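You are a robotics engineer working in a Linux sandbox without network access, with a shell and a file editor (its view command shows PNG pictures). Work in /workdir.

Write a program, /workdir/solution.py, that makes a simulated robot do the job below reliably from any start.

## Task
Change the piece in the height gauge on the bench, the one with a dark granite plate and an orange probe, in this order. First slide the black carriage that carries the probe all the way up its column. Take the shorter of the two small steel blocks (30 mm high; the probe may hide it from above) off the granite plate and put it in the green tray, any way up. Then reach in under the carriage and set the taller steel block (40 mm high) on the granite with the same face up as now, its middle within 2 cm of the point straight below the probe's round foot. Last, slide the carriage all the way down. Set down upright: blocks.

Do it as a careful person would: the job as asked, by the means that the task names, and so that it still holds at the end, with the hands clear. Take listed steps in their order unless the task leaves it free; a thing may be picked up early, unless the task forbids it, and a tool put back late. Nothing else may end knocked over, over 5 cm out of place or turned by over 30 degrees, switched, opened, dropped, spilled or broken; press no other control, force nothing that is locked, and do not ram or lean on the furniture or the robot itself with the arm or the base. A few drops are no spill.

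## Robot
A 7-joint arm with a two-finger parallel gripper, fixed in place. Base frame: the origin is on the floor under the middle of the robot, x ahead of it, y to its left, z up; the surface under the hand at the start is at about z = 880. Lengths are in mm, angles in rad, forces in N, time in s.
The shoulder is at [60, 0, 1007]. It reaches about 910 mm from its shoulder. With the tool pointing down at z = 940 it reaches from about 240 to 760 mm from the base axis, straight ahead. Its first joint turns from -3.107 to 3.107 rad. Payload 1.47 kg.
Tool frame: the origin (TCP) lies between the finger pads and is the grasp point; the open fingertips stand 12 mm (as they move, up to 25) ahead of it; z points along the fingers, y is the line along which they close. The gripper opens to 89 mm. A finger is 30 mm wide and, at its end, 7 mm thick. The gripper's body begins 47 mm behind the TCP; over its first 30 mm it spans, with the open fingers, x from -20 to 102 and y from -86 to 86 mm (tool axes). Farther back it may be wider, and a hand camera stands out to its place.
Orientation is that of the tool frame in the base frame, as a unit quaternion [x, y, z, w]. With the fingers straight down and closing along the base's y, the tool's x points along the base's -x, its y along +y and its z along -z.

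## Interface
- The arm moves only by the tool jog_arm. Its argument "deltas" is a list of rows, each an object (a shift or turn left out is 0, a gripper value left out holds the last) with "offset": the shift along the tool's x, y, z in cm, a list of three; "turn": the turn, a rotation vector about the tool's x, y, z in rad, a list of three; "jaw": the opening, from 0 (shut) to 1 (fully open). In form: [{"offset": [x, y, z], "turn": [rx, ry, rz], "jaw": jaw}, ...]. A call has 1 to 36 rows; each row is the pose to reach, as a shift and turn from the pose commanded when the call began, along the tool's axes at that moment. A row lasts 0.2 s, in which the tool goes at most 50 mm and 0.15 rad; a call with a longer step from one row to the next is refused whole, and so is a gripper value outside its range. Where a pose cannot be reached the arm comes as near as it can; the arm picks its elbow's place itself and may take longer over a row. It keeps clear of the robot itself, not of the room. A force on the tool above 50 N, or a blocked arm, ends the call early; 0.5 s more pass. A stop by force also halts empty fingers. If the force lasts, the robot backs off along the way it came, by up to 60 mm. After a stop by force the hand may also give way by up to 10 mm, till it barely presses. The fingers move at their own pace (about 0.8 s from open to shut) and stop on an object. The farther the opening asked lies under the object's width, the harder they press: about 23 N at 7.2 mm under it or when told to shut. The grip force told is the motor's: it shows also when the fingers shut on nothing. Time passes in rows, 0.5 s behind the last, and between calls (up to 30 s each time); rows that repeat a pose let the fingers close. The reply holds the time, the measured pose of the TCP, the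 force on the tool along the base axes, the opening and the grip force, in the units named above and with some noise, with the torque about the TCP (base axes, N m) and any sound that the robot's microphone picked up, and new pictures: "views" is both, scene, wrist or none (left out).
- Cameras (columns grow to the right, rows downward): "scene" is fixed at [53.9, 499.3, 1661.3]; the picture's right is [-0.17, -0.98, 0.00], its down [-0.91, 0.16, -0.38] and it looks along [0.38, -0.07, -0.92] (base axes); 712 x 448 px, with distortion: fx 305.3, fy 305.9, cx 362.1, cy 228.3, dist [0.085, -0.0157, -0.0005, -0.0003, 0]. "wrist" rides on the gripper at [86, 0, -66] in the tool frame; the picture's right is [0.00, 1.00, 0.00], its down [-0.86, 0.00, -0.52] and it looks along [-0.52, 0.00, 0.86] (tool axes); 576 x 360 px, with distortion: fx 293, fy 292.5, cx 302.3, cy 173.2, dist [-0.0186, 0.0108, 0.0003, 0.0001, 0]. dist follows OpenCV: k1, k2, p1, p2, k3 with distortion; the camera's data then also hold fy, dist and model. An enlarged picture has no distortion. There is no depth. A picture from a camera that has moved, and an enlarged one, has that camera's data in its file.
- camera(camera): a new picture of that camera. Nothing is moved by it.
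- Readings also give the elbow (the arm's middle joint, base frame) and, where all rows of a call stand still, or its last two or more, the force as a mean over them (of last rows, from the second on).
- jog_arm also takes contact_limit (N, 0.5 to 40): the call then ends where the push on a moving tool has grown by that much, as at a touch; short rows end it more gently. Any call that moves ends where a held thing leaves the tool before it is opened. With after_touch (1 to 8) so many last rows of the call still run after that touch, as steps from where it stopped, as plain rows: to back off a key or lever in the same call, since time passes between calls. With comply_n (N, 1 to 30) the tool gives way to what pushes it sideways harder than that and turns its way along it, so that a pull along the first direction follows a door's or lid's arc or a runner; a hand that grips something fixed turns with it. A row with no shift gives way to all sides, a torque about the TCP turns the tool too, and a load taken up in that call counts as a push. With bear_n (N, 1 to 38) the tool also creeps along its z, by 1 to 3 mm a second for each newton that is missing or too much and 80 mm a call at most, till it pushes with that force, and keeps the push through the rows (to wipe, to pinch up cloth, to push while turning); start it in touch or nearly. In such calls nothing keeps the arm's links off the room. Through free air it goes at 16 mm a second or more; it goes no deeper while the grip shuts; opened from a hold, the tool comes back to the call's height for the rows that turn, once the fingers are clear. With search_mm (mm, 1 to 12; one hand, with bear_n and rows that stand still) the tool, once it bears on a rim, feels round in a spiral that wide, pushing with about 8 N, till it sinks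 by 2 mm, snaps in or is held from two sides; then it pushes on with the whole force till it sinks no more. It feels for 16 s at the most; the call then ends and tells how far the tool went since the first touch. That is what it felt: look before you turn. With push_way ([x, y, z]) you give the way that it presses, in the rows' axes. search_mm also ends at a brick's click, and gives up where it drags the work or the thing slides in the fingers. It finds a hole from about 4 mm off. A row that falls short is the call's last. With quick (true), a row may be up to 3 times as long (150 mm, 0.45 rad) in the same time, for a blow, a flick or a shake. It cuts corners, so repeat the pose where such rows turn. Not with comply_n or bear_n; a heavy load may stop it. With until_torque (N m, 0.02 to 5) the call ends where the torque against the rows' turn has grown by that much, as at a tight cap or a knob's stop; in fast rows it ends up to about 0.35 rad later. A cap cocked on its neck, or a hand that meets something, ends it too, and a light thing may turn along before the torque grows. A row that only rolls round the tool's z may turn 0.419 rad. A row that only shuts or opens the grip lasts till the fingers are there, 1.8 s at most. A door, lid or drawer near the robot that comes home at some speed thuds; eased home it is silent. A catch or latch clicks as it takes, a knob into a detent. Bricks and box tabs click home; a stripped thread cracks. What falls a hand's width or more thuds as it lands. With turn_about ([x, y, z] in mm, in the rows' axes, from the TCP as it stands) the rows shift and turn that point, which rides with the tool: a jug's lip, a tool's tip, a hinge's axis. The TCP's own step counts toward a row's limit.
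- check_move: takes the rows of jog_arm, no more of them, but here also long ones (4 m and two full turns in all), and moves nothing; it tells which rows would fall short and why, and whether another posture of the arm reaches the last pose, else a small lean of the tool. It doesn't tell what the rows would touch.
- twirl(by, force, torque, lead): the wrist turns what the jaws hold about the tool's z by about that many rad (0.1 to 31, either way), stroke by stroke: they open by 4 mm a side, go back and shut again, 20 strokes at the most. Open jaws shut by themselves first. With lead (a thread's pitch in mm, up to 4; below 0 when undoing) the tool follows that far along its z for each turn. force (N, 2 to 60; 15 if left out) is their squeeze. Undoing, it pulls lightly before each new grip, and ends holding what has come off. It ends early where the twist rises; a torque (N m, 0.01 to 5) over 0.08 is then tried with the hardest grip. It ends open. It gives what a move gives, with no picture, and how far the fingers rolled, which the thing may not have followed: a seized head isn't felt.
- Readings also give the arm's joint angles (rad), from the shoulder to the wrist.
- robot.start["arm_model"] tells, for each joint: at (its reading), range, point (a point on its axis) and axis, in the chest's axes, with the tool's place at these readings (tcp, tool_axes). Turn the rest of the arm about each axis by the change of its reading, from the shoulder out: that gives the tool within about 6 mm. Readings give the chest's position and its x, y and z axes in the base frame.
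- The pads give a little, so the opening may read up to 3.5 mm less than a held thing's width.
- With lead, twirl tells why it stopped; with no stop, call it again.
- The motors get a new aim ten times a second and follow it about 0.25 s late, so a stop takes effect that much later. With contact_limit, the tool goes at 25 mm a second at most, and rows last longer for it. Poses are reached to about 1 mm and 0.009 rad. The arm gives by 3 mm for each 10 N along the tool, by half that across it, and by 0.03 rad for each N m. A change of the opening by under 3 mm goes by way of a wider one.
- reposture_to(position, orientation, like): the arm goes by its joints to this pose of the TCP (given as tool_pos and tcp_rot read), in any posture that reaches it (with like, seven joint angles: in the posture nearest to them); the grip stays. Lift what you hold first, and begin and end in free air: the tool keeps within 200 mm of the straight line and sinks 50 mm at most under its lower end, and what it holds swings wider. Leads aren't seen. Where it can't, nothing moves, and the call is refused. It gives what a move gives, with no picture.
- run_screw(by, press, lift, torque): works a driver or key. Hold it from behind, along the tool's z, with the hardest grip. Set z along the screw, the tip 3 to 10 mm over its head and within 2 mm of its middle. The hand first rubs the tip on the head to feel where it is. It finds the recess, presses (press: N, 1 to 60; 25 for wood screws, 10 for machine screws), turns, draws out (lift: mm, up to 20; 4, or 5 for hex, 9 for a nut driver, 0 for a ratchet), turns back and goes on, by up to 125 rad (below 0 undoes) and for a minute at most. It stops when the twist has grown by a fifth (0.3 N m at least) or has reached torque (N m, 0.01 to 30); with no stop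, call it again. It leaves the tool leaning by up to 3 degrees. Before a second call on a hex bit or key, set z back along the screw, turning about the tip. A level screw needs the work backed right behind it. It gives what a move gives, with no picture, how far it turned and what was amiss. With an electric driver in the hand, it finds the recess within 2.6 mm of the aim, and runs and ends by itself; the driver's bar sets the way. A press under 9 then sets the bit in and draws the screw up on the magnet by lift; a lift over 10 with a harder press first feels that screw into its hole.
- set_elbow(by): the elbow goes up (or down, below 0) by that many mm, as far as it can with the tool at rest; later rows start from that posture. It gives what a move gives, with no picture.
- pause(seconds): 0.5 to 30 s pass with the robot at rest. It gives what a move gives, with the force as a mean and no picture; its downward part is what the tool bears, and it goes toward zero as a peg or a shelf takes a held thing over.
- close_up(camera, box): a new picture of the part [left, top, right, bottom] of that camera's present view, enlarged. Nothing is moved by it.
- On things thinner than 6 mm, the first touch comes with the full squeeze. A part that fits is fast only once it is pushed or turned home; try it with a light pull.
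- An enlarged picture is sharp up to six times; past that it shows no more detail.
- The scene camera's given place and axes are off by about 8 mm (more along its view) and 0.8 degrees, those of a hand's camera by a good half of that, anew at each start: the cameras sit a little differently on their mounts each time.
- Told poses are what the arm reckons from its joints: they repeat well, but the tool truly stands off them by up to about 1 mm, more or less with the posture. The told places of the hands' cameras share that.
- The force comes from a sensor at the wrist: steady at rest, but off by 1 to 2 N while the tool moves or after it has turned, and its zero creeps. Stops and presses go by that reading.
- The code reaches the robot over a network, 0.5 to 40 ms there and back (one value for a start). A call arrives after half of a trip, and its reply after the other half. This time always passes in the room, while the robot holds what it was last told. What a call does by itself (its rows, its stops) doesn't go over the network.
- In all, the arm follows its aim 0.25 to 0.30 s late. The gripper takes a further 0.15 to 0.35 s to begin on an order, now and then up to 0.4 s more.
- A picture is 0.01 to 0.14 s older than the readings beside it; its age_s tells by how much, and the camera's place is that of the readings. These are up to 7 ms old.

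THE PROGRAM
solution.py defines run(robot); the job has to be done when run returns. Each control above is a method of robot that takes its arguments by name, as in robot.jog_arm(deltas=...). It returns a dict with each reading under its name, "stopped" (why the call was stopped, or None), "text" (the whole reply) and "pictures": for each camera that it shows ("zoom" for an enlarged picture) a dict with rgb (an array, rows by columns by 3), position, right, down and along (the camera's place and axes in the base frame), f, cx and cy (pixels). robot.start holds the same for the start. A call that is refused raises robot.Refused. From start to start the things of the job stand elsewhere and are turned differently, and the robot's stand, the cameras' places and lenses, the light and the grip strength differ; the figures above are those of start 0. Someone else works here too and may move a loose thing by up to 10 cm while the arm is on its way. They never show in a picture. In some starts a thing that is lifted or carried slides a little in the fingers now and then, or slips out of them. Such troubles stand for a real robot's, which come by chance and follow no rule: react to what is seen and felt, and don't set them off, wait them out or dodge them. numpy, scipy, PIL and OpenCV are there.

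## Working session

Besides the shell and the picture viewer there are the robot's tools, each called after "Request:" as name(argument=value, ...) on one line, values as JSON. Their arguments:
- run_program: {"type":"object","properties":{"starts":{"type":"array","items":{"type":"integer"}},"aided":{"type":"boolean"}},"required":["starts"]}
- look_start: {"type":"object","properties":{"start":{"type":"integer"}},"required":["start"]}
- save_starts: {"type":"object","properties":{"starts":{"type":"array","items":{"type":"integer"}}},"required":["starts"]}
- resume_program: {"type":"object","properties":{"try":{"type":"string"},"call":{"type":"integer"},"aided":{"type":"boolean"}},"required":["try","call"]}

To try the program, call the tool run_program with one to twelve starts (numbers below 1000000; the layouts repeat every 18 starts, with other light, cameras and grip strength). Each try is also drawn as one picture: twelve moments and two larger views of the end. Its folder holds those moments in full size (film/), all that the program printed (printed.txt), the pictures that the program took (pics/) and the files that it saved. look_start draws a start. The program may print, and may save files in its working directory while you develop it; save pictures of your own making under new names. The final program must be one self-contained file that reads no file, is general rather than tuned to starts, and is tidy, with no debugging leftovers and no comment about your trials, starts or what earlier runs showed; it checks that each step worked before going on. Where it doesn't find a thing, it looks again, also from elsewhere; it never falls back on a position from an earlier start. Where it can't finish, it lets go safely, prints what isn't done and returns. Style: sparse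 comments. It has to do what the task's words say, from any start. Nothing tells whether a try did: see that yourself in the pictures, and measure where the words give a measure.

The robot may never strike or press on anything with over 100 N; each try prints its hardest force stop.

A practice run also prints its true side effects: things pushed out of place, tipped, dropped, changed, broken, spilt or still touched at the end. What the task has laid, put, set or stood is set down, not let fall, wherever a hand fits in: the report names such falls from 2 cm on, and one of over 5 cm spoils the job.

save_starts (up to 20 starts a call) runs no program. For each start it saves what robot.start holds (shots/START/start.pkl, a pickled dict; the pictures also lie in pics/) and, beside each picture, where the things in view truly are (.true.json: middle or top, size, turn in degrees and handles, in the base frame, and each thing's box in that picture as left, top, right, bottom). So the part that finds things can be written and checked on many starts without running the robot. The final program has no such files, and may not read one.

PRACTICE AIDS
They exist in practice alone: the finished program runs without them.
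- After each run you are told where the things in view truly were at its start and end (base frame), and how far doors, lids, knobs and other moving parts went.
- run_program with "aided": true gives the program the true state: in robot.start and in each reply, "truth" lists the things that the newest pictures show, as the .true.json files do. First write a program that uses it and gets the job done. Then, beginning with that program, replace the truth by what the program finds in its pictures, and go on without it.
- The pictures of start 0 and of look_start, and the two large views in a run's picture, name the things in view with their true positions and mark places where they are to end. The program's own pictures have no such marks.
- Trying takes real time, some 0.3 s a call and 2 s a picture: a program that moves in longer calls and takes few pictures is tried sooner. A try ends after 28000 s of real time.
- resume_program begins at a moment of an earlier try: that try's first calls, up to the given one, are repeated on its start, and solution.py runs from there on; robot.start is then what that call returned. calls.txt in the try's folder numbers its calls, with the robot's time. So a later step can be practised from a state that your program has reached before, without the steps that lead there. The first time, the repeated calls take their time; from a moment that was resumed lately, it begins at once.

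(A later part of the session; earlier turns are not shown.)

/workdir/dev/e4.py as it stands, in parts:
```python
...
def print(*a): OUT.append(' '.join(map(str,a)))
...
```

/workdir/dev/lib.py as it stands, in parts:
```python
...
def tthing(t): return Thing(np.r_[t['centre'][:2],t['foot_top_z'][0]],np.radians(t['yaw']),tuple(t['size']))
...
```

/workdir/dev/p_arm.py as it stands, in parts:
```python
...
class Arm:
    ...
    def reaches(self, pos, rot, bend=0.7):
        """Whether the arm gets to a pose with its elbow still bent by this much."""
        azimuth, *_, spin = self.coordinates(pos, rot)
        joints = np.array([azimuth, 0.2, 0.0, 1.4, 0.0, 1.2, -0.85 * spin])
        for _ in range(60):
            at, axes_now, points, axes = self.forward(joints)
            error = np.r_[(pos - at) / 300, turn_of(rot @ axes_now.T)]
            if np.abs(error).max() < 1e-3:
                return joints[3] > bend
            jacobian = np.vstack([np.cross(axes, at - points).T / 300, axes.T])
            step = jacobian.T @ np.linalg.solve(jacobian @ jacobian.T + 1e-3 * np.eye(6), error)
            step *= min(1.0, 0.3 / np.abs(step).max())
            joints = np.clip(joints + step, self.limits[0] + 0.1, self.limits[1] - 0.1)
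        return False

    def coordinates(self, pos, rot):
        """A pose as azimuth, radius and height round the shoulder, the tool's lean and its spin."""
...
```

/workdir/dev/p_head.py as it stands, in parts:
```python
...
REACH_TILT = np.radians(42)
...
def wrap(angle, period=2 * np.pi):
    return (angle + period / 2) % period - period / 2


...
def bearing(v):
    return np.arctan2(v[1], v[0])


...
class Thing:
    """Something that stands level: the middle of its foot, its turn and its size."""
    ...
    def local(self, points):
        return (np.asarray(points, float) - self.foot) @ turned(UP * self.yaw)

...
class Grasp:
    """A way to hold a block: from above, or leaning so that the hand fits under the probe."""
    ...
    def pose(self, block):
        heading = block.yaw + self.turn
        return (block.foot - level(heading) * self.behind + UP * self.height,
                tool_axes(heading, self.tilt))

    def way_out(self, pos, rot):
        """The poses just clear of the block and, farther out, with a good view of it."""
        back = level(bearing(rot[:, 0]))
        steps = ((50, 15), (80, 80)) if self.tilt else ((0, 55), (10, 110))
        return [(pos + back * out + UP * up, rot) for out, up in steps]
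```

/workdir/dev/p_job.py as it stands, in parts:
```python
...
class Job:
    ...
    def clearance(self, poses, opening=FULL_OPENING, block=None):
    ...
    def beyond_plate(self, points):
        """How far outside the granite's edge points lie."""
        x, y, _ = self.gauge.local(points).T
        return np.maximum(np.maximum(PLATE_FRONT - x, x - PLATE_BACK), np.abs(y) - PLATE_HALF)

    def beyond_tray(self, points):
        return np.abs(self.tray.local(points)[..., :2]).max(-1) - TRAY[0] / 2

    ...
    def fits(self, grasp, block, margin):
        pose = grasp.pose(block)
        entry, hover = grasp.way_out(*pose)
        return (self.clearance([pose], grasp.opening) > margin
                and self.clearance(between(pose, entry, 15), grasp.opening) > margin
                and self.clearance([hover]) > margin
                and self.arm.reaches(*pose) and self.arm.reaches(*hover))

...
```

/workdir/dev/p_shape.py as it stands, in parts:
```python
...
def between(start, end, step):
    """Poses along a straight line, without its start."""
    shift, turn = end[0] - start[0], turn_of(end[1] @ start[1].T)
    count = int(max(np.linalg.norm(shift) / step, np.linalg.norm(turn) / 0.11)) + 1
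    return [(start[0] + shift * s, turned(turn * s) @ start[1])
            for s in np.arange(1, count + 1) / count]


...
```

```bash
cd /workdir/dev && cat p_job.py dbg.py build.py t10.py lib.py show.py
```

```text
# ---------------------------------------------------------------- the job

class Job:
    def __init__(self, robot):
        self.robot = robot
        self.arm = Arm(robot)
        self.mount = np.zeros(6)
        self.gauge = self.lift = self.tray = self.short = self.block = None
        self.holding = None

    @property
    def bench(self):
        return self.gauge.foot[2] - PLATE_HEIGHT

    # -- moving clear of things

    def distances(self, points):
        if self.gauge is None:
            return points[:, 2] - BENCH_Z
        gaps = distance_to(gauge_solids(self.lift), self.gauge.local(points))
        if self.tray:
            gaps = np.minimum(gaps, distance_to(tray_solids(), self.tray.local(points)))
        return gaps

    def clearance(self, poses, opening=FULL_OPENING, block=None):
        hand = hand_points(opening)
        least = np.inf
        for pos, rot in poses:
            points = pos + hand @ rot.T
            least = min(least, self.distances(points).min())
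            if block:
                least = min(least, distance_to([post(0, 0, 27, 0, 45)], block.local(points)).min())
            if least < 0:
                break
        return least

    def in_sight(self, pose, foot):
        """Whether nothing known stands between the hand camera and a block at foot."""
        eye = pose[0] + pose[1] @ CAMERA_PLACE
        ends = foot + np.vstack([ring(12, 10, 4), ring(20, 40, 6)])
        parts = np.linspace(0.02, 1, 50)[:, None, None]
        return self.distances((ends + (eye - ends) * parts).reshape(-1, 3)).min() > 1

    def effort(self, pose):
        """How far the wrist has to spin to a pose, and how near its end stop that is."""
        spin = self.arm.coordinates(*pose)[5]
        return abs(spin + self.arm.joints[4] + self.arm.joints[6]) + 5 * max(0.0, abs(spin) - 2.2)

    def travel(self, pos, rot):
        """Goes to a pose in free air, drawing back and up on the way as far as is needed."""
        arm = self.arm
        ends = [(arm.pos, arm.rot), (pos, rot)]
        margin = min(18, self.clearance(ends, arm.opening, self.block) - 2)

        def drawn_back(at, axes, back, inward, up):
            out = (at - arm.shoulder) * [1, 1, 0]
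            inward = np.clip(np.linalg.norm(out) - 420, 0, inward)
            return at - axes[:, 2] * back - unit(out) * inward + UP * np.clip(1230 - at[2], 0, up), axes

        for detour in ((0, 0, 0), (20, 20, 10), (0, 60, 20), (30, 80, 40), (0, 130, 50),
                       (40, 150, 100), (0, 0, 120), (0, 220, 160)):
            first, last = (drawn_back(*end, *detour) for end in ends)
            path = arm.arc(first, last)
            if any(detour):
                path = between(ends[0], first, 30) + path + between(last, ends[1], 30)
            if (self.clearance(path, arm.opening, self.block) >= margin
                    and all(arm.reaches(*pose, bend=0.5) for pose in path[3:-3:4])):
                break
        else:
            raise Failed("no clear way for the hand")
        DBG("travel", detour, margin)
        self.must(arm.follow(path))
        if arm.elbow[2] < arm.shoulder[2] + 130:
            DBG("elbow", arm.elbow)
            arm.note(self.robot.set_elbow(by=120), arm.rot)
        arm.settle(pos, rot)

    @staticmethod
    def must(stopped):
        if stopped:
            raise Failed(f"a move ended early ({stopped})")

    # -- looking

    def look(self):
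        picture = self.robot.camera(camera="wrist")["pictures"]["wrist"]
        DBG_PIC("w", picture, self)
        return View(picture, self.mount, self.arm)

    def look_closer(self, view, point):
        """An enlarged picture of a point that the hand camera's present view shows."""
        half = np.clip(50 * view.focal[1] / view.depth(point), 40, 120) * view.extent / view.extent[1]
        middle = np.clip(view.pixels(point), half, view.extent - half)
        box = np.r_[middle - half, middle + half].astype(int).tolist()
        picture = self.robot.close_up(camera="wrist", box=box)["pictures"]["zoom"]
        DBG_PIC("z", picture, self)
        return View(picture, self.mount, self.arm)

    def overview(self):
        return View(self.robot.camera(camera="scene")["pictures"]["scene"])

    def survey(self, azimuth, tilts=(0.35, 0.75)):
        """Views of the bench all round the robot, beginning at an azimuth."""
        for tilt, turn in product(tilts, (0, -0.5, 0.5, 1.0, -1.0, -1.6, 1.6, 2.2, -2.2)):
            if abs(azimuth + turn) < 2.0:
                pos = self.arm.shoulder * [1, 1, 0] + level(azimuth + turn) * 400 + UP * (BENCH_Z + 340)
                self.travel(pos, tool_axes(azimuth + turn, tilt, np.pi))
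                yield self.look()

    def views_of(self, foot, distance, count=2):
        """Views of a place from different sides, the handiest first."""
        outward, used = bearing(foot - self.arm.shoulder), []
        poses = [(tilt, camera_pose(foot + UP * 15, tool_axes(outward + turn, tilt, roll), distance))
                 for turn, tilt, roll in product((0, -0.5, 0.5), (0.1, 0.3, 0.55),
                                                 np.radians(np.arange(-180, 180, 30)))]
        for _ in range(count):
            for _, pose in sorted(poses, key=lambda item: 3 * item[0] + self.effort(item[1])):
                sight = pose[1] @ CAMERA_AXES[:, 2]
                if (sight[2] < -0.6 and all(sight @ other < 0.87 for other in used)
                        and self.in_sight(pose, foot) and self.clearance([pose]) > 20
                        and self.arm.reaches(*pose, bend=0.9)):
                    used.append(sight)
                    self.travel(*pose)
                    yield self.look()
                    break

    def find_gauge(self):
        """Finds the gauge by its probe and measures it, and the hand camera, from three sides."""
        for view in chain([self.overview()], self.survey(0.0, tilts=(1.1,))):
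            for _, probe in probe_sightings(view)[:2]:
                for distance in (470, 430):
                    if self.measure_gauge(probe, distance):
                        return
        raise Failed("the height gauge was not found")

    def measure_gauge(self, probe, distance):
        rough = Thing(np.r_[probe[:2], BENCH_Z + PLATE_HEIGHT], bearing(probe))
        poses = [camera_pose(rough.world(aim), tool_axes(rough.yaw, tilt, roll), distance)
                 for aim, tilt, roll in (((-75, -70, 10), 0.55, np.pi / 2),
                                         ((-60, 0, 45), 1.02, np.pi),
                                         ((-75, 70, 10), 0.55, -np.pi / 2))]
        views = []
        for pose in poses if self.arm.joints[6] < 0 else poses[::-1]:
            if self.arm.reaches(*pose):
                self.travel(*pose)
                views.append(self.look())
        score, gauge, lift = search_gauge(views, probe)
        DBG("rough gauge", score, gauge, lift)
        found = calibrate(views, gauge) if score > 0.25 else None
        if found is None:
            return False
        mount, gauge.foot[2] = found
        score, gauge, lift = fit_gauge(views, gauge, lift, (6.0, 3.0, 1.5))
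        DBG("GAUGE", score, gauge, lift)
        if score > 0.35:
            self.mount, self.gauge, self.lift = mount, gauge, lift
        return self.gauge is not None

    def find_tray(self):
        share, tray = fit_tray(self.overview(), self.bench)
        near = tray if share > 0.3 else self.tray
        close = self.views_of(near.foot, 380) if near else ()
        for view in chain(close, self.survey(bearing(self.gauge.foot))):
            share, tray = fit_tray(view, self.bench)
            DBG("TRAY", share, tray)
            if share > 0.55:
                self.tray = tray
                return
        raise Failed("the green tray was not found")

    def beyond_plate(self, points):
        """How far outside the granite's edge points lie."""
        x, y, _ = self.gauge.local(points).T
        return np.maximum(np.maximum(PLATE_FRONT - x, x - PLATE_BACK), np.abs(y) - PLATE_HALF)

    def beyond_tray(self, points):
        return np.abs(self.tray.local(points)[..., :2]).max(-1) - TRAY[0] / 2

    def standing_places(self, near, reach):
        """A grid of the places round a point where a block could stand."""
        feet = near + lattice((-reach, -reach, 0), (reach, reach, 0), 3.0 if reach < 200 else 4.0)
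        plate, tray = self.beyond_plate(feet), self.beyond_tray(feet)
        feet[:, 2] = self.bench + PLATE_HEIGHT * (plate < 0) + TRAY_FLOOR * (tray < 0)
        free = ((plate < 0) | (plate > 10)) & ((tray < -15) | (tray > 5))
        if self.short:
            free &= np.linalg.norm(feet - self.short.foot, axis=1) > 25
        return feet[free & (np.linalg.norm(feet - self.arm.shoulder, axis=1) < 880)]

    def examine(self, view, guess, sizes):
        """Measures a block closely; gives its score and pose, in whichever size fits best."""
        close = self.look_closer(view, guess.middle)
        feet = guess.foot + lattice((-15, -15, 0), (15, 15, 0), 1.5)
        fits = [fit for size in sizes for fit in search_blocks(close, feet, size, 1.0, count=3)]
        DBG("examine", [(round(float(s), 2), b.size) for s, b in sorted(fits, key=lambda f: -f[0])[:4]])
        return max(fits, key=lambda fit: fit[0], default=(0.0, guess))

    def spot_block(self, view, sizes, near, reach):
        feet = self.standing_places(near, reach)
        tried = []
        for score, guess in search_blocks(view, feet, sizes[0], count=10):
            if score < 0.45 or len(tried) == 3:
                break
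            if all(np.linalg.norm(guess.foot - other) > 15 for other in tried):
                tried.append(guess.foot)
                DBG("candidate", score, guess)
                score, block = self.examine(view, guess, SHORT + TALL)
                DBG("BLOCK", score, block)
                if score > 0.68 and block.size in sizes:
                    return block
        return None

    def find_block(self, sizes, near):
        """Looks for a block from here, then round where it should be, then all over the bench."""
        arm, searches = self.arm, []
        if near is not None:
            seen = (near - arm.pos) @ arm.rot - CAMERA_PLACE
            if (np.linalg.norm(seen) < 280 and unit(seen) @ CAMERA_AXES[:, 2] > 0.92
                    and self.in_sight((arm.pos, arm.rot), near)):
                searches.append(([self.look()], near, 60))
            searches.append((self.views_of(near, 260), near, 140))
        azimuth = bearing(self.gauge.foot - arm.shoulder)
        azimuth += 0.45 * np.sign(azimuth - bearing(self.tray.foot - arm.shoulder))
        searches.append((self.survey(azimuth), arm.shoulder, 880))
        for views, centre, reach in searches:
            for view in views:
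                block = self.spot_block(view, sizes, centre, reach)
                if block:
                    self.block = block
                    return block
        raise Failed("the block was not found")

    # -- the carriage

    def read_carriage(self):
        lifts = np.arange(-8, TRAVEL + 8, 0.5)
        states = np.array([[*self.gauge.foot, self.gauge.yaw, lift] for lift in lifts])
        scores = gauge_score([self.look()], states, 2.0, plate_share=0.0)
        DBG("CARRIAGE", lifts[scores.argmax()], scores.max())
        if scores.max() < 0.25:
            raise Failed("the carriage was not seen")
        self.lift = lifts[scores.argmax()]

    def slide_carriage(self, goal):
        """Takes the carriage by its handle to an end stop, and sees that it stays there."""
        arm = self.arm
        rot = tool_axes(self.gauge.yaw, np.radians(58), np.pi / 2)
        way = UP if goal else -UP

        def at_handle(lift, short_by=8.0, back=0.0):
            handle = self.gauge.world([COLUMN_X - back, HANDLE_Y, lift + HANDLE_Z])
            return handle - rot[:, 2] * short_by, rot

        self.travel(*at_handle(self.lift, 90, 90))
        self.read_carriage()
        arm.grip(52)
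        self.must(arm.through([at_handle(self.lift, 55)]))
        arm.settle(*at_handle(self.lift, 55))
        home, lift = False, self.lift
        if not arm.through([at_handle(lift)], 5, contact_limit=8):
            arm.grip(0)
            start = arm.pos
            if 12 < arm.opening < 23:
                end = start + UP * (goal - lift)
                if abs(goal - lift) > 8:
                    arm.through([(end - way * 6, rot)], 4, contact_limit=25)
                sliding = arm.force
                home = (arm.through([(end + way * 12, rot)], 1, contact_limit=10)
                        or (sliding - arm.force) @ way > 4)
            lift += arm.pos[2] - start[2]
            arm.grip(52)
        self.must(arm.through([(arm.pos - rot[:, 2] * 50, rot), at_handle(lift, 90, 90)], 20))
        arm.grip(FULL_OPENING)
        self.read_carriage()
        if not home or abs(self.lift - goal) > 4.5:
            raise Failed("the carriage is not at its end stop")

    # -- the blocks

    def plan_grasp(self, block, goal=None):
        """The best grasp that has room at the block and, given a goal for it, there too."""
        options = []
        for side in range(4):
            turn, width = side * np.pi / 2, block.size[1 - side % 2]
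            upright = Grasp(turn, 0.0, 0, 29, width)
            pose = upright.pose(block)
            cost = (0.1 * width + 0.25 * self.effort(pose)
                    + 2 * (not self.in_sight(upright.way_out(*pose)[1], block.foot)))
            for behind, height, spare in product((0, 9, -9, 17, -17), (29, 38), (24, 13)):
                options.append((cost + abs(behind) / 6 + height / 6 - spare / 10,
                                Grasp(turn, 0.0, behind, height, width + spare)))
            for skew, behind in product((0, 0.2, -0.2, 0.4, -0.4), (13, 16, 20, 24, 28, 32)):
                aside = abs(wrap(block.yaw + turn + skew - bearing(block.foot - self.arm.shoulder)))
                if aside < 1.3:
                    options.append((20 + behind / 6 + 2 * aside ** 2 + 8 * abs(skew),
                                    Grasp(turn + skew, REACH_TILT, behind, 33,
                                          width + 24 + 35 * abs(skew))))
        places = [block] if goal is None else [replace(block, foot=goal), block]
        options.sort(key=lambda option: option[0])
        for margin, (_, grasp) in product((7.0, 3.0), options):
            if (grasp.tilt or goal is None) and all(self.fits(grasp, at, margin) for at in places):
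                DBG("GRASP", grasp, margin)
                return grasp
        return None

    def fits(self, grasp, block, margin):
        pose = grasp.pose(block)
        entry, hover = grasp.way_out(*pose)
        return (self.clearance([pose], grasp.opening) > margin
                and self.clearance(between(pose, entry, 15), grasp.opening) > margin
                and self.clearance([hover]) > margin
                and self.arm.reaches(*pose) and self.arm.reaches(*hover))

    def pick_up(self, block, grasp):
        """Grips a block if it is still in place; returns it as last seen, or None."""
        arm = self.arm
        self.travel(*grasp.way_out(*grasp.pose(block))[1])
        score, seen = self.examine(self.look(), block, [block.size])
        turn = wrap(seen.yaw - block.yaw, np.pi / 2)
        DBG("HOVER", score, seen, seen.foot - block.foot, np.degrees(turn))
        if score < 0.55 or np.linalg.norm(seen.foot - block.foot) > 7 or abs(turn) > 0.15:
            return None
        trust = 0.5 if grasp.tilt else 0.9
        block = Thing(block.foot + trust * (seen.foot - block.foot), block.yaw + trust * turn, block.size)
        pose = grasp.pose(block)
        entry = grasp.way_out(*pose)[0]
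        arm.grip(grasp.opening)
        self.must(arm.through([entry], 20))
        arm.settle(*entry)
        if not arm.through([pose], 4, contact_limit=6):
            arm.grip(0)
            if 25 < arm.opening < 43:
                self.holding = grasp
                return block
        self.let_go(grasp)
        return None

    def let_go(self, grasp):
        arm = self.arm
        arm.grip(max(grasp.opening, arm.opening + 10 * bool(self.holding)))
        self.holding = None
        entry, hover = grasp.way_out(arm.pos, arm.rot)
        self.must(arm.follow(between((arm.pos, arm.rot), entry, 12) + between(entry, hover, 25)))
        arm.grip(FULL_OPENING)

    def set_down(self):
        """Lowers the held block until it rests and lets go; returns about where it now is."""
        arm, grasp = self.arm, self.holding
        foot = arm.pos - level(bearing(arm.rot[:, 0])) * grasp.behind
        foot[2] = self.bench + PLATE_HEIGHT * (self.beyond_plate(foot) < 0)
        if arm.opening > 15:
            rest = np.r_[arm.pos[:2], foot[2] + grasp.height]
            start, path = (arm.pos, arm.rot), []
            for above, step in ((36, 4.0), (9, 2.5), (-7, 1.3)):
                if start[0][2] > rest[2] + above:
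                    path += between(start, (rest + UP * above, arm.rot), step)
                    start = path[-1]
            arm.follow(path, contact_limit=5)
        self.block = Thing(foot, 0.0)
        self.let_go(grasp)
        return foot

    def carry_low(self, block, goal):
        """Carries a block in the leaning grip just over the granite, feeling its way."""
        grasp = self.holding
        (start, rot), (end, _) = grasp.pose(block), grasp.pose(replace(block, foot=goal))
        back = level(bearing(rot[:, 0]))
        ways = [[(start + back * out + UP * 4, rot), (end + back * into + UP * 4, rot), (end + UP * 3, rot)]
                for out, into in ((0, 0), (25, 0), (0, 25), (60, 0), (60, 50))]

        def room(way):
            path = between((start, rot), way[0], 10) + between(*way[:2], 10) + between(*way[1:], 10)
            middles = np.array([pos - start + block.foot + UP * 24 for pos, _ in path])
            return min(round(self.clearance(path, self.arm.opening)), 6,
                       self.distances(middles).min() - 22)

        self.arm.through([(start + back * 2 + UP * 3, rot), *max(ways, key=room)], 5, contact_limit=12)

    def carry_over(self, block, goal, turn=0.0):
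        """Carries a block held from above, high enough for the edges even if it sags in the grip."""
        arm, grasp = self.arm, self.holding
        height = self.gauge.foot[2] + block.size[2] + finger_reach(arm.opening) - 5
        start, top = (arm.pos, arm.rot), (np.r_[arm.pos[:2], height], arm.rot)
        pos, rot = grasp.pose(Thing(goal, block.yaw + turn))
        return arm.follow(between(start, top, 22) + [top] + arm.arc(top, (np.r_[pos[:2], height], rot)))

    def over_tray(self):
        """Whether there is tray all round below the hand."""
        view, arm = self.look(), self.arm
        around = ring(85, 0, 24)
        around = around[(around[:, 0] > 0) | (np.abs(around[:, 1]) > 45)] @ arm.rot.T + arm.pos
        points = np.vstack([around * [1, 1, 0] + UP * (self.bench + z) for z in (TRAY_FLOOR, TRAY[2])])
        green = view.pick(view.coloured(*GREEN), view.pixels(points[view.shows(points)]))
        DBG("over tray", green.sum(), len(green))
        return (~green).sum() < 2

    def to_stage(self, block):
        """Brings the held block to the open granite, square to a handy heading for the hand."""
        stage = self.gauge.world(STAGE)
        if self.holding.tilt:
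            self.carry_low(block, stage)
        else:
            heading = bearing(self.gauge.foot - self.arm.shoulder) - 0.45
            turns = wrap(heading - block.yaw, np.pi / 2) + np.array([-1, 0, 1]) * np.pi / 2
            self.carry_over(block, stage, min(turns, key=lambda turn: abs(turn) + self.effort(
                self.holding.pose(Thing(stage, block.yaw + turn)))))

    def remove_short_block(self):
        near = self.block.foot if self.block else self.gauge.foot
        for _ in range(8):
            block = self.find_block(SHORT, near)
            if self.beyond_tray(block.foot) < -20:
                self.short, self.block = block, None
                return
            near, grasp = block.foot, self.plan_grasp(block)
            if grasp is None:
                raise Failed("the hand has no room at the short block")
            block = self.pick_up(block, grasp)
            if block is None:
                continue
            tray_moved = False
            if grasp.tilt:
                self.to_stage(block)
            elif not self.carry_over(block, self.tray.foot) and not self.over_tray():
                tray_moved = True
                self.carry_over(block, self.gauge.world(STAGE))
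            near = self.set_down()
            if tray_moved:
                self.find_tray()
        raise Failed("the short block would not go into the tray")

    def insert_tall_block(self):
        near, spot = self.block.foot if self.block else None, self.gauge.foot
        for attempt in range(10):
            block = self.find_block(TALL, near)
            if block.size != TALL[0]:
                raise Failed("the tall block lies on its side")
            DBG("TALL at", self.gauge.local(block.foot))
            if np.linalg.norm(block.foot - spot) < (8 if attempt < 5 else 14):
                return
            near = block.foot
            direct = self.plan_grasp(block, spot) if self.beyond_plate(near) < 0 else None
            grasp = direct or self.plan_grasp(block)
            if grasp is None:
                raise Failed("the hand has no room at the tall block")
            block = self.pick_up(block, grasp)
            if block is None:
                continue
            if direct:
                self.carry_low(block, spot)
            else:
                self.to_stage(block)
            near = self.set_down()
        raise Failed("the tall block would not go under the probe")

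    def free_hand(self):
        if self.holding:
            self.set_down()
        elif self.arm.opening < FULL_OPENING - 5:
            self.arm.grip(FULL_OPENING)


def run(robot):
    job = Job(robot)
    steps = [("find the gauge", job.find_gauge),
             ("find the tray", job.find_tray),
             ("slide the carriage up", lambda: job.slide_carriage(TRAVEL)),
             ("put the short block in the tray", job.remove_short_block),
             ("set the tall block under the probe", job.insert_tall_block),
             ("slide the carriage down", lambda: job.slide_carriage(0.0))]
    for index, (name, step) in enumerate(steps):
        for _ in range(3):
            try:
                DBG("STEP", name)
                step()
                break
            except (Failed, robot.Refused) as trouble:
                print(f"Could not {name}: {trouble}")
                with suppress(Failed, robot.Refused):
                    job.free_hand()
        else:
            print("Not done:", "; ".join(name for name, _ in steps[index:]))
            return
    print("Done: short block in the tray, tall block under the probe, carriage down.")

import pickle, traceback, time as _t
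np.set_printoptions(precision=2, suppress=True, linewidth=250, legacy='1.25')
_OUT, _LOG = [], []
def DBG(*a): _OUT.append(' '.join('%.2f' % x if isinstance(x, (float, np.floating)) else str(x) for x in a))
def DBG_PIC(n, p, job):
    _LOG.append((n, p, dict(mount=job.mount), job.arm.pos, job.arm.measured_rot, job.arm.opening)); DBG('pic', len(_LOG) - 1, n, 'cpu', _t.process_time())
_run = run
def run(robot):
    try: _run(robot)
    finally:
        pickle.dump(_LOG, open('log.pkl', 'wb')); open('out.txt', 'w').write('\n'.join(_OUT))
import sys,re
s=''.join(open(f'/workdir/dev/p_{n}.py').read() for n in 'head shape arm see job'.split())
if len(sys.argv)>1 and sys.argv[1]=='final': s=re.sub(r'(?m)^ *DBG.*\n','',s)
else:
    s+=open('/workdir/dev/dbg.py').read()
    for f in sys.argv[1:]: s+=open(f).read()
open('/workdir/solution.py','w').write(s)
import lib
from lib import *
lib.DBG=lambda *a:None
for i in range(18):
    if not os.path.exists(f'../shots/{i}/start.pkl'): continue
    s=pickle.load(open(f'../shots/{i}/start.pkl','rb')); TT=json.load(open(f'../shots/{i}/pics/000_scene.true.json'))['things']; T={t['name']:t for t in TT}
    J=Job(types.SimpleNamespace(start=s)); J.gauge=G=Thing(np.array(T['probe spot']['top']),np.radians(T['probe spot']['yaw']+90)); J.lift=90; J.tray=tthing(T['parts tray'])
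    sh,ta=[tthing(t) for t in TT if t['name']=='setting block']; o=[]; t=time.time()
    st=Thing(G.world(STAGE),bearing(G.foot-J.arm.shoulder)-.45,TALL[0])
    for b,goal in ((sh,None),(replace(sh,foot=st.foot),None),(ta,None),(st,G.foot)):
        g=J.plan_grasp(b,goal)
        o.append(g and '%4d t%2d b%2d h%d o%d sk%.1f c%.1f'%(np.degrees(wrap(b.yaw+g.turn-bearing(b.foot-J.arm.shoulder))),np.degrees(g.tilt),g.behind,g.height,g.opening,wrap(g.turn,np.pi/2),J.clearance([g.pose(b if goal is None else replace(b,foot=goal))],g.opening)))
    print(i,G.local(sh.foot)[:2].round(),o,round(time.time()-t,1))
import types,pickle,time,glob,json,os
def DBG(*a): print('  ',*a)
for f in ('p_head.py','p_shape.py','p_arm.py','p_see.py','p_job.py'): exec(compile(open('/workdir/dev/'+f).read(),f,'exec'))
np.set_printoptions(precision=2,suppress=True,linewidth=200)
def mkview(l,mount=np.zeros(6)):
    return View(l[1],mount,types.SimpleNamespace(pos=l[3],measured_rot=l[4],opening=l[5]))
def tthing(t): return Thing(np.r_[t['centre'][:2],t['foot_top_z'][0]],np.radians(t['yaw']),tuple(t['size']))
def diff(a,b,per=np.pi): return np.r_[a.foot-b.foot,np.degrees(wrap(a.yaw-b.yaw,per))]
import pickle,sys,cv2
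from mont import mont
L=pickle.load(open(f'../runs/{sys.argv[1]}/log.pkl','rb'))
print([(i,l[0]) for i,l in enumerate(L)])
ims=[]
for n in sys.argv[4:]:
    l=L[int(n)] if n.isdigit() else [l for l in L if l[0]==n][0]
    im=l[1]['rgb'].copy(); cv2.putText(im,l[0],(5,25),0,.9,(255,255,0),2); ims.append(im)
mont(ims,'../pics/t.png',int(sys.argv[2]),float(sys.argv[3]))
```

```bash
cd /workdir/dev && python3 - <<'E'
import re
s=open('p_arm.py').read()
s=s.replace("""        joints = np.array([azimuth, 0.2, 0.0, 1.4, 0.0, 1.2, -0.85 * spin])
""","""        swing = np.sign(spin) * max(0.0, abs(spin) - 2.3)
        joints = np.array([azimuth, 0.2, 0.6 * swing, 1.4, -swing, 1.2, swing - spin])
""")
open('p_arm.py','w').write(s)
E
python3 t10.py; python3 - <<'E'
import pickle
s=pickle.load(open('/workdir/shots/0/start.pkl','rb'))
print(s['arm_model']['range'])
E
```

```text
0 [ 16. -11.] [' -15 t42 b28 h33 o54 sk0.0 c8.8', '-107 t 0 b 0 h29 o59 sk0.0 c13.1', ' -73 t 0 b 0 h29 o54 sk0.0 c12.2', ' -26 t42 b13 h33 o54 sk0.0 c10.9'] 0.3
1 [0. 0.] ['  -7 t42 b13 h33 o59 sk0.0 c10.9', ' -99 t 0 b 0 h29 o54 sk0.0 c12.2', ' 173 t 0 b 0 h29 o54 sk0.0 c12.2', ' -27 t42 b13 h33 o54 sk0.0 c10.9'] 0.3
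2 [0. 0.] ['  10 t42 b13 h33 o66 sk0.2 c10.9', '  89 t 0 b 0 h29 o54 sk0.0 c12.2', '-168 t 0 b 0 h29 o54 sk0.0 c12.2', ' -25 t42 b13 h33 o54 sk0.0 c10.9'] 0.3
3 [0. 0.] [' -10 t42 b13 h33 o66 sk-0.2 c10.9', ' -89 t 0 b 0 h29 o54 sk0.0 c12.2', ' 163 t 0 b 0 h29 o54 sk0.0 c12.2', ' -25 t42 b13 h33 o54 sk0.0 c10.9'] 0.3
5 [-16.  11.] ['  22 t42 b13 h33 o54 sk0.0 c11.1', '-157 t 0 b 0 h29 o54 sk0.0 c12.2', ' -65 t 0 b 0 h29 o54 sk0.0 c12.2', ' -26 t42 b13 h33 o54 sk0.0 c10.9'] 0.3
6 [-5.  9.] [' -28 t42 b13 h33 o54 sk0.0 c11.1', ' 154 t 0 b 0 h29 o54 sk0.0 c12.2', ' 171 t 0 b 0 h29 o54 sk0.0 c12.2', ' -23 t42 b13 h33 o54 sk0.0 c10.9'] 0.3
7 [ 16. -11.] ['  -5 t42 b28 h33 o54 sk0.0 c8.2', '  86 t 0 b 0 h29 o59 sk0.0 c13.1', '  55 t 0 b 0 h29 o54 sk0.0 c12.2', ' -23 t42 b13 h33 o54 sk0.0 c10.9'] 0.3
8 [0. 0.] ['  -7 t42 b13 h33 o59 sk0.0 c10.9', ' -99 t 0 b 0 h29 o54 sk0.0 c12.2', '-156 t 0 b 0 h29 o54 sk0.0 c12.2', ' -27 t42 b13 h33 o54 sk0.0 c10.9'] 0.3
9 [0. 0.] ['   4 t42 b13 h33 o59 sk0.0 c10.9', ' -84 t 0 b 0 h29 o54 sk0.0 c12.2', '-101 t 0 b 0 h29 o59 sk0.0 c9.7', ' -24 t42 b13 h33 o54 sk0.0 c10.9'] 0.3
10 [ 11. -13.] [' -16 t42 b24 h33 o54 sk0.0 c8.2', ' 163 t 0 b 0 h29 o54 sk0.0 c12.2', '  43 t42 b32 h33 o66 sk-0.2 c8.4', ' -24 t42 b13 h33 o54 sk0.0 c10.9'] 0.6
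11 [0. 0.] ['  -7 t42 b13 h33 o59 sk0.0 c10.9', ' -99 t 0 b 0 h29 o54 sk0.0 c12.2', '-120 t 0 b 0 h29 o54 sk0.0 c12.2', ' -27 t42 b13 h33 o54 sk0.0 c10.9'] 0.3
12 [  3. -13.] [' -31 t42 b16 h33 o54 sk0.0 c7.1', ' -34 t 0 b 0 h29 o54 sk0.0 c12.2', '-112 t 0 b 0 h29 o54 sk0.0 c12.2', ' -27 t42 b13 h33 o54 sk0.0 c10.9'] 0.3
13 [  7. -16.] [' -18 t42 b20 h33 o54 sk0.0 c7.5', ' 160 t 0 b 0 h29 o54 sk0.0 c12.2', ' -69 t 0 b 0 h29 o54 sk0.0 c12.2', ' -25 t42 b13 h33 o54 sk0.0 c10.9'] 0.3
14 [0. 0.] ['  -7 t42 b13 h33 o59 sk0.0 c10.9', ' -99 t 0 b 0 h29 o54 sk0.0 c12.2', '-113 t 0 b 0 h29 o54 sk0.0 c12.2', ' -27 t42 b13 h33 o54 sk0.0 c10.9'] 0.3
15 [-4.  8.] [' -17 t42 b13 h33 o54 sk0.0 c11.1', ' -18 t 0 b 0 h29 o54 sk0.0 c12.2', ' -98 t 0 b 0 h29 o54 sk0.0 c12.2', ' -27 t42 b13 h33 o54 sk0.0 c10.9'] 0.3
17 [16.  4.] ['  33 t42 b24 h33 o59 sk0.0 c9.0', ' -60 t 0 b 0 h29 o54 sk0.0 c12.2', ' -67 t 0 b 0 h29 o54 sk0.0 c12.2', ' -29 t42 b13 h33 o54 sk0.0 c10.9'] 0.3
[[-3.05433, 3.05433], [-2.02458, 2.05949], [-3.05433, 3.05433], [-0.05236, 3.15905], [-3.05433, 3.05433], [-1.65806, 3.10669], [-3.05433, 3.05433]]
```

View /workdir/shots/10/pics/000_scene.png

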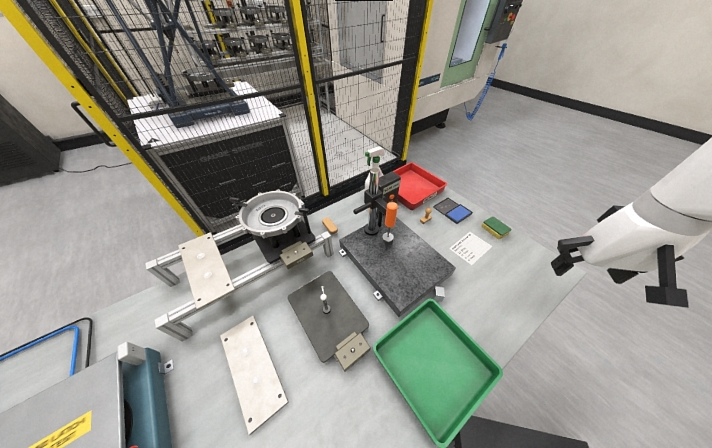

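```bash
cd /workdir/dev && cat > t11.py <<'E'
import lib
from lib import *
lib.DBG=lambda *a:None
def mk(i):
    s=pickle.load(open(f'../shots/{i}/start.pkl','rb')); TT=json.load(open(f'../shots/{i}/pics/000_scene.true.json'))['things']; T={t['name']:t for t in TT}
    J=Job(types.SimpleNamespace(start=s)); J.gauge=G=Thing(np.array(T['probe spot']['top']),np.radians(T['probe spot']['yaw']+90)); J.lift=90; J.tray=tthing(T['parts tray'])
    sh,ta=[tthing(t) for t in TT if t['name']=='setting block']
    return J,G,sh,ta
if __name__=='__main__':
  for i in (2,3):
    J,G,sh,ta=mk(i); a=J.arm
    for side in range(4):
        aside=wrap(sh.yaw+side*np.pi/2-bearing(sh.foot-a.shoulder))
        if abs(aside)<1:
            g=Grasp(side*np.pi/2,REACH_TILT,13,33,59); p=g.pose(sh); e,h=g.way_out(*p)
            print(i,aside,np.degrees(wrap(sh.yaw-G.yaw)),J.clearance([p],59),J.clearance(between(p,e,15),59),J.clearance([h]),a.reaches(*p),a.reaches(*h),a.coordinates(*p))
  J,G,sh,ta=mk(10); a=J.arm
  print(G.local(ta.foot),np.degrees(wrap(ta.yaw-G.yaw)),J.tray.local(ta.foot),np.degrees(wrap(ta.yaw-J.tray.yaw)))
  for side in range(4):
    for behind,height,spare,skew in product((0,9,-9,17,-17),(29,38,46),(13,),(0,)):
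        g=Grasp(side*np.pi/2+skew,0,behind,height,ta.size[1-side%2]+spare); p=g.pose(ta)
        print(side,behind,height,round(J.clearance([p],g.opening),1),end=' | ')
    print()
  for i in range(18):
    if i in (4,16): continue
    J,G,sh,ta=mk(i); print(i,G.local(ta.foot).round(),round(np.degrees(wrap(ta.yaw-G.yaw))),round(J.beyond_plate(ta.foot)),round(J.beyond_tray(ta.foot)), np.hypot(*(ta.foot-J.arm.shoulder)[:2]).round(), np.hypot(*(G.foot-J.arm.shoulder)[:2]).round(), np.hypot(*(J.tray.foot-J.arm.shoulder)[:2]).round())
E
python3 t11.py
```

```text
2 -0.011084489474626036 -90.0 10.884506785019482 15.502840538939381 66.54342580748819 True False [ -0.77 675.21 963.    -0.01  -0.73   3.13]
3 0.01062016946820954 -90.0 10.884506785019482 15.502840538939381 66.54342580748819 True False [  0.77 674.4  963.     0.01  -0.73  -3.13]
[-254.56  -24.04  -50.  ] 135.0 [173.95 125.87   0.  ] -135.0
0 0 29 -6.9 | 0 0 38 -6.9 | 0 0 46 -6.9 | 0 9 29 -13.3 | 0 9 38 -13.3 | 0 9 46 -13.3 | 0 -9 29 -0.5 | 0 -9 38 -0.5 | 0 -9 46 -0.5 | 0 17 29 -18.9 | 0 17 38 -18.9 | 0 17 46 -18.9 | 0 -17 29 2.6 | 0 -17 38 5.1 | 0 -17 46 5.1 | 
1 0 29 -8.7 | 1 0 38 -8.7 | 1 0 46 -8.7 | 1 9 29 -15.0 | 1 9 38 -15.0 | 1 9 46 -15.0 | 1 -9 29 -2.3 | 1 -9 38 -2.3 | 1 -9 46 -2.3 | 1 17 29 -20.7 | 1 17 38 -20.7 | 1 17 46 -20.7 | 1 -17 29 3.3 | 1 -17 38 3.3 | 1 -17 46 3.3 | 
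2 0 29 -6.9 | 2 0 38 -6.9 | 2 0 46 -6.9 | 2 9 29 -0.5 | 2 9 38 -0.5 | 2 9 46 -0.5 | 2 -9 29 -13.3 | 2 -9 38 -13.3 | 2 -9 46 -13.3 | 2 17 29 2.6 | 2 17 38 5.1 | 2 17 46 5.1 | 2 -17 29 -18.9 | 2 -17 38 -18.9 | 2 -17 46 -18.9 | 
3 0 29 -8.7 | 3 0 38 -8.7 | 3 0 46 -8.7 | 3 9 29 -2.3 | 3 9 38 -2.3 | 3 9 46 -2.3 | 3 -9 29 -15.0 | 3 -9 38 -15.0 | 3 -9 46 -15.0 | 3 17 29 3.3 | 3 17 38 3.3 | 3 17 46 3.3 | 3 -17 29 -20.7 | 3 -17 38 -20.7 | 3 -17 46 -20.7 | 
0 [-325.  -74.  -50.] 102 95 98 413.0 739.0 406.0
1 [-470. -238.  -50.] -40 240 171 262.0 694.0 356.0
2 [-436. -134.  -50.] -15 206 100 282.0 688.0 320.0
3 [-310. -320.  -50.] 123 180 341 499.0 687.0 306.0
5 [-390. -209.  -50.] -91 160 233 385.0 739.0 406.0
6 [-350. -257.  -50.] -54 120 282 556.0 751.0 357.0
7 [-271. -233.  -50.] 17 93 258 598.0 751.0 357.0
8 [-317. -251.  -50.] 0 111 276 403.0 694.0 392.0
9 [-274. -141.  -50.] 145 44 166 504.0 740.0 369.0
10 [-255.  -24.  -50.] 135 25 49 490.0 740.0 369.0
11 [-442. -310.  -50.] -158 212 335 348.0 727.0 422.0
12 [-360.  -52.  -50.] -105 130 77 363.0 727.0 422.0
13 [-402.  -92.  -50.] 91 172 116 302.0 687.0 339.0
14 [-315. -117.  -50.] 63 85 103 373.0 694.0 347.0
15 [-438. -309.  -50.] -135 208 278 351.0 727.0 359.0
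17 [-355. -171.  -50.] -64 125 194 333.0 714.0 448.0
```

```bash
cd /workdir/dev && python3 - <<'E'
s=open('p_arm.py').read()
s=s.replace("""        swing = np.sign(spin) * max(0.0, abs(spin) - 2.3)
        joints = np.array([azimuth, 0.2, 0.6 * swing, 1.4, -swing, 1.2, swing - spin])
""","""        joints = np.array([azimuth, 0.2, 0.0, 1.4, 0.0, 1.2, -0.85 * spin])
        low, high = self.limits[0] + 0.1, self.limits[1] - 0.1
""")
s=s.replace("""            jacobian = np.vstack([np.cross(axes, at - points).T / 300, axes.T])
""","""            jacobian = np.vstack([np.cross(axes, at - points).T / 300, axes.T])
            jacobian[:, (joints == low) | (joints == high)] *= 0.1
""")
s=s.replace("np.clip(joints + step, self.limits[0] + 0.1, self.limits[1] - 0.1)","np.clip(joints + step, low, high)")
open('p_arm.py','w').write(s)
s=open('p_job.py').read()
old=s[s.index("            for behind, height, spare in product((0, 9"):s.index("        places = [block] if goal")]
new='''            for skew, behind, height, spare in product((0, 0.3, -0.3), (0, 9, -9, 17, -17),
                                                       (29, 38), (24, 13)):
                options.append((cost + abs(behind) / 6 + height / 6 - spare / 10 + 15 * abs(skew),
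                                Grasp(turn + skew, 0.0, behind, height,
                                      width + spare + 30 * abs(skew))))
            for skew, behind in product((0, 0.2, -0.2, 0.4, -0.4), (13, 16, 20, 24, 28, 32)):
                aside = abs(wrap(block.yaw + turn + skew - bearing(block.foot - self.arm.shoulder)))
                if aside < 1.3 and self.beyond_plate(block.foot) < 0:
                    options.append((20 + behind / 6 + 2 * aside ** 2 + 8 * abs(skew),
                                    Grasp(turn + skew, REACH_TILT, behind, 33,
                                          width + 24 + 30 * abs(skew))))
'''
s=s.replace(old,new)
open('p_job.py','w').write(s)
E
python3 t10.py; python3 build.py
```

```text
0 [ 16. -11.] [' -15 t42 b28 h33 o54 sk0.0 c8.8', '-107 t 0 b 0 h29 o59 sk0.0 c13.1', ' -73 t 0 b 0 h29 o54 sk0.0 c12.2', ' -26 t42 b13 h33 o54 sk0.0 c10.9'] 0.7
1 [0. 0.] ['  -7 t42 b13 h33 o59 sk0.0 c10.9', ' -99 t 0 b 0 h29 o54 sk0.0 c12.2', ' 173 t 0 b 0 h29 o54 sk0.0 c12.2', ' -27 t42 b13 h33 o54 sk0.0 c10.9'] 0.7
2 [0. 0.] ['   0 t42 b13 h33 o59 sk0.0 c10.9', '  89 t 0 b 0 h29 o54 sk0.0 c12.2', '-168 t 0 b 0 h29 o54 sk0.0 c12.2', ' -25 t42 b13 h33 o54 sk0.0 c10.9'] 0.7
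3 [0. 0.] ['   0 t42 b13 h33 o59 sk0.0 c10.9', ' -89 t 0 b 0 h29 o54 sk0.0 c12.2', ' 163 t 0 b 0 h29 o54 sk0.0 c12.2', ' -25 t42 b13 h33 o54 sk0.0 c10.9'] 0.6
5 [-16.  11.] ['  22 t42 b13 h33 o54 sk0.0 c11.1', '-157 t 0 b 0 h29 o54 sk0.0 c12.2', ' -65 t 0 b 0 h29 o54 sk0.0 c12.2', ' -26 t42 b13 h33 o54 sk0.0 c10.9'] 0.6
6 [-5.  9.] [' -28 t42 b13 h33 o54 sk0.0 c11.1', ' 154 t 0 b 0 h29 o54 sk0.0 c12.2', ' 171 t 0 b 0 h29 o54 sk0.0 c12.2', ' -23 t42 b13 h33 o54 sk0.0 c10.9'] 0.6
7 [ 16. -11.] ['  -5 t42 b28 h33 o54 sk0.0 c8.2', '  86 t 0 b 0 h29 o59 sk0.0 c13.1', '  55 t 0 b 0 h29 o54 sk0.0 c12.2', ' -23 t42 b13 h33 o54 sk0.0 c10.9'] 0.7
8 [0. 0.] ['  -7 t42 b13 h33 o59 sk0.0 c10.9', ' -99 t 0 b 0 h29 o54 sk0.0 c12.2', '-156 t 0 b 0 h29 o54 sk0.0 c12.2', ' -27 t42 b13 h33 o54 sk0.0 c10.9'] 0.7
9 [0. 0.] ['   4 t42 b13 h33 o59 sk0.0 c10.9', ' -84 t 0 b 0 h29 o54 sk0.0 c12.2', '-101 t 0 b 0 h29 o59 sk0.0 c9.7', ' -24 t42 b13 h33 o54 sk0.0 c10.9'] 0.7
10 [ 11. -13.] [' -16 t42 b24 h33 o54 sk0.0 c8.2', ' 163 t 0 b 0 h29 o54 sk0.0 c12.2', '-142 t 0 b-17 h38 o57 sk-0.3 c8.9', ' -24 t42 b13 h33 o54 sk0.0 c10.9'] 1.3
11 [0. 0.] ['  -7 t42 b13 h33 o59 sk0.0 c10.9', ' -99 t 0 b 0 h29 o54 sk0.0 c12.2', '-120 t 0 b 0 h29 o54 sk0.0 c12.2', ' -27 t42 b13 h33 o54 sk0.0 c10.9'] 0.7
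12 [  3. -13.] [' -31 t42 b16 h33 o54 sk0.0 c7.1', ' -34 t 0 b 0 h29 o54 sk0.0 c12.2', '-112 t 0 b 0 h29 o54 sk0.0 c12.2', ' -27 t42 b13 h33 o54 sk0.0 c10.9'] 0.7
13 [  7. -16.] [' -18 t42 b20 h33 o54 sk0.0 c7.5', ' 160 t 0 b 0 h29 o54 sk0.0 c12.2', ' -69 t 0 b 0 h29 o54 sk0.0 c12.2', ' -25 t42 b13 h33 o54 sk0.0 c10.9'] 0.7
14 [0. 0.] ['  -7 t42 b13 h33 o59 sk0.0 c10.9', ' -99 t 0 b 0 h29 o54 sk0.0 c12.2', '-113 t 0 b 0 h29 o54 sk0.0 c12.2', ' -27 t42 b13 h33 o54 sk0.0 c10.9'] 0.7
15 [-4.  8.] [' -17 t42 b13 h33 o54 sk0.0 c11.1', ' -18 t 0 b 0 h29 o54 sk0.0 c12.2', ' -98 t 0 b 0 h29 o54 sk0.0 c12.2', ' -27 t42 b13 h33 o54 sk0.0 c10.9'] 0.7
17 [16.  4.] ['  33 t42 b24 h33 o59 sk0.0 c9.0', ' -60 t 0 b 0 h29 o54 sk0.0 c12.2', ' -67 t 0 b 0 h29 o54 sk0.0 c12.2', ' -29 t42 b13 h33 o54 sk0.0 c10.9'] 0.7
```

```bash
cd /workdir/dev && python3 - <<'E'
s=open('p_job.py').read()
s=s.replace("""        options.sort(key=lambda option: option[0])
        for margin, (_, grasp) in product((7.0, 3.0), options):
            if (grasp.tilt or goal is None) and all(self.fits(grasp, at, margin) for at in places):
""","""        options = [(cost + risk, margin, grasp) for cost, grasp in options if grasp.tilt or goal is None
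                   for margin, risk in ((7.0, 0), (4.5, 4), (2.5, 25))]
        for _, margin, grasp in sorted(options, key=lambda option: option[0]):
            if all(self.fits(grasp, place, margin) for place in places):
""")
open('p_job.py','w').write(s)
E
python3 t10.py | sed -n '1p;10p'; python3 build.py
```

```text
0 [ 16. -11.] [' -15 t42 b28 h33 o54 sk0.0 c8.8', '-107 t 0 b 0 h29 o59 sk0.0 c13.1', ' -73 t 0 b 0 h29 o54 sk0.0 c12.2', ' -26 t42 b13 h33 o54 sk0.0 c10.9'] 1.5
10 [ 11. -13.] [' -16 t42 b24 h33 o54 sk0.0 c8.2', ' 163 t 0 b 0 h29 o54 sk0.0 c12.2', ' -35 t 0 b17 h38 o43 sk0.0 c5.1', ' -24 t42 b13 h33 o54 sk0.0 c10.9'] 2.0
```

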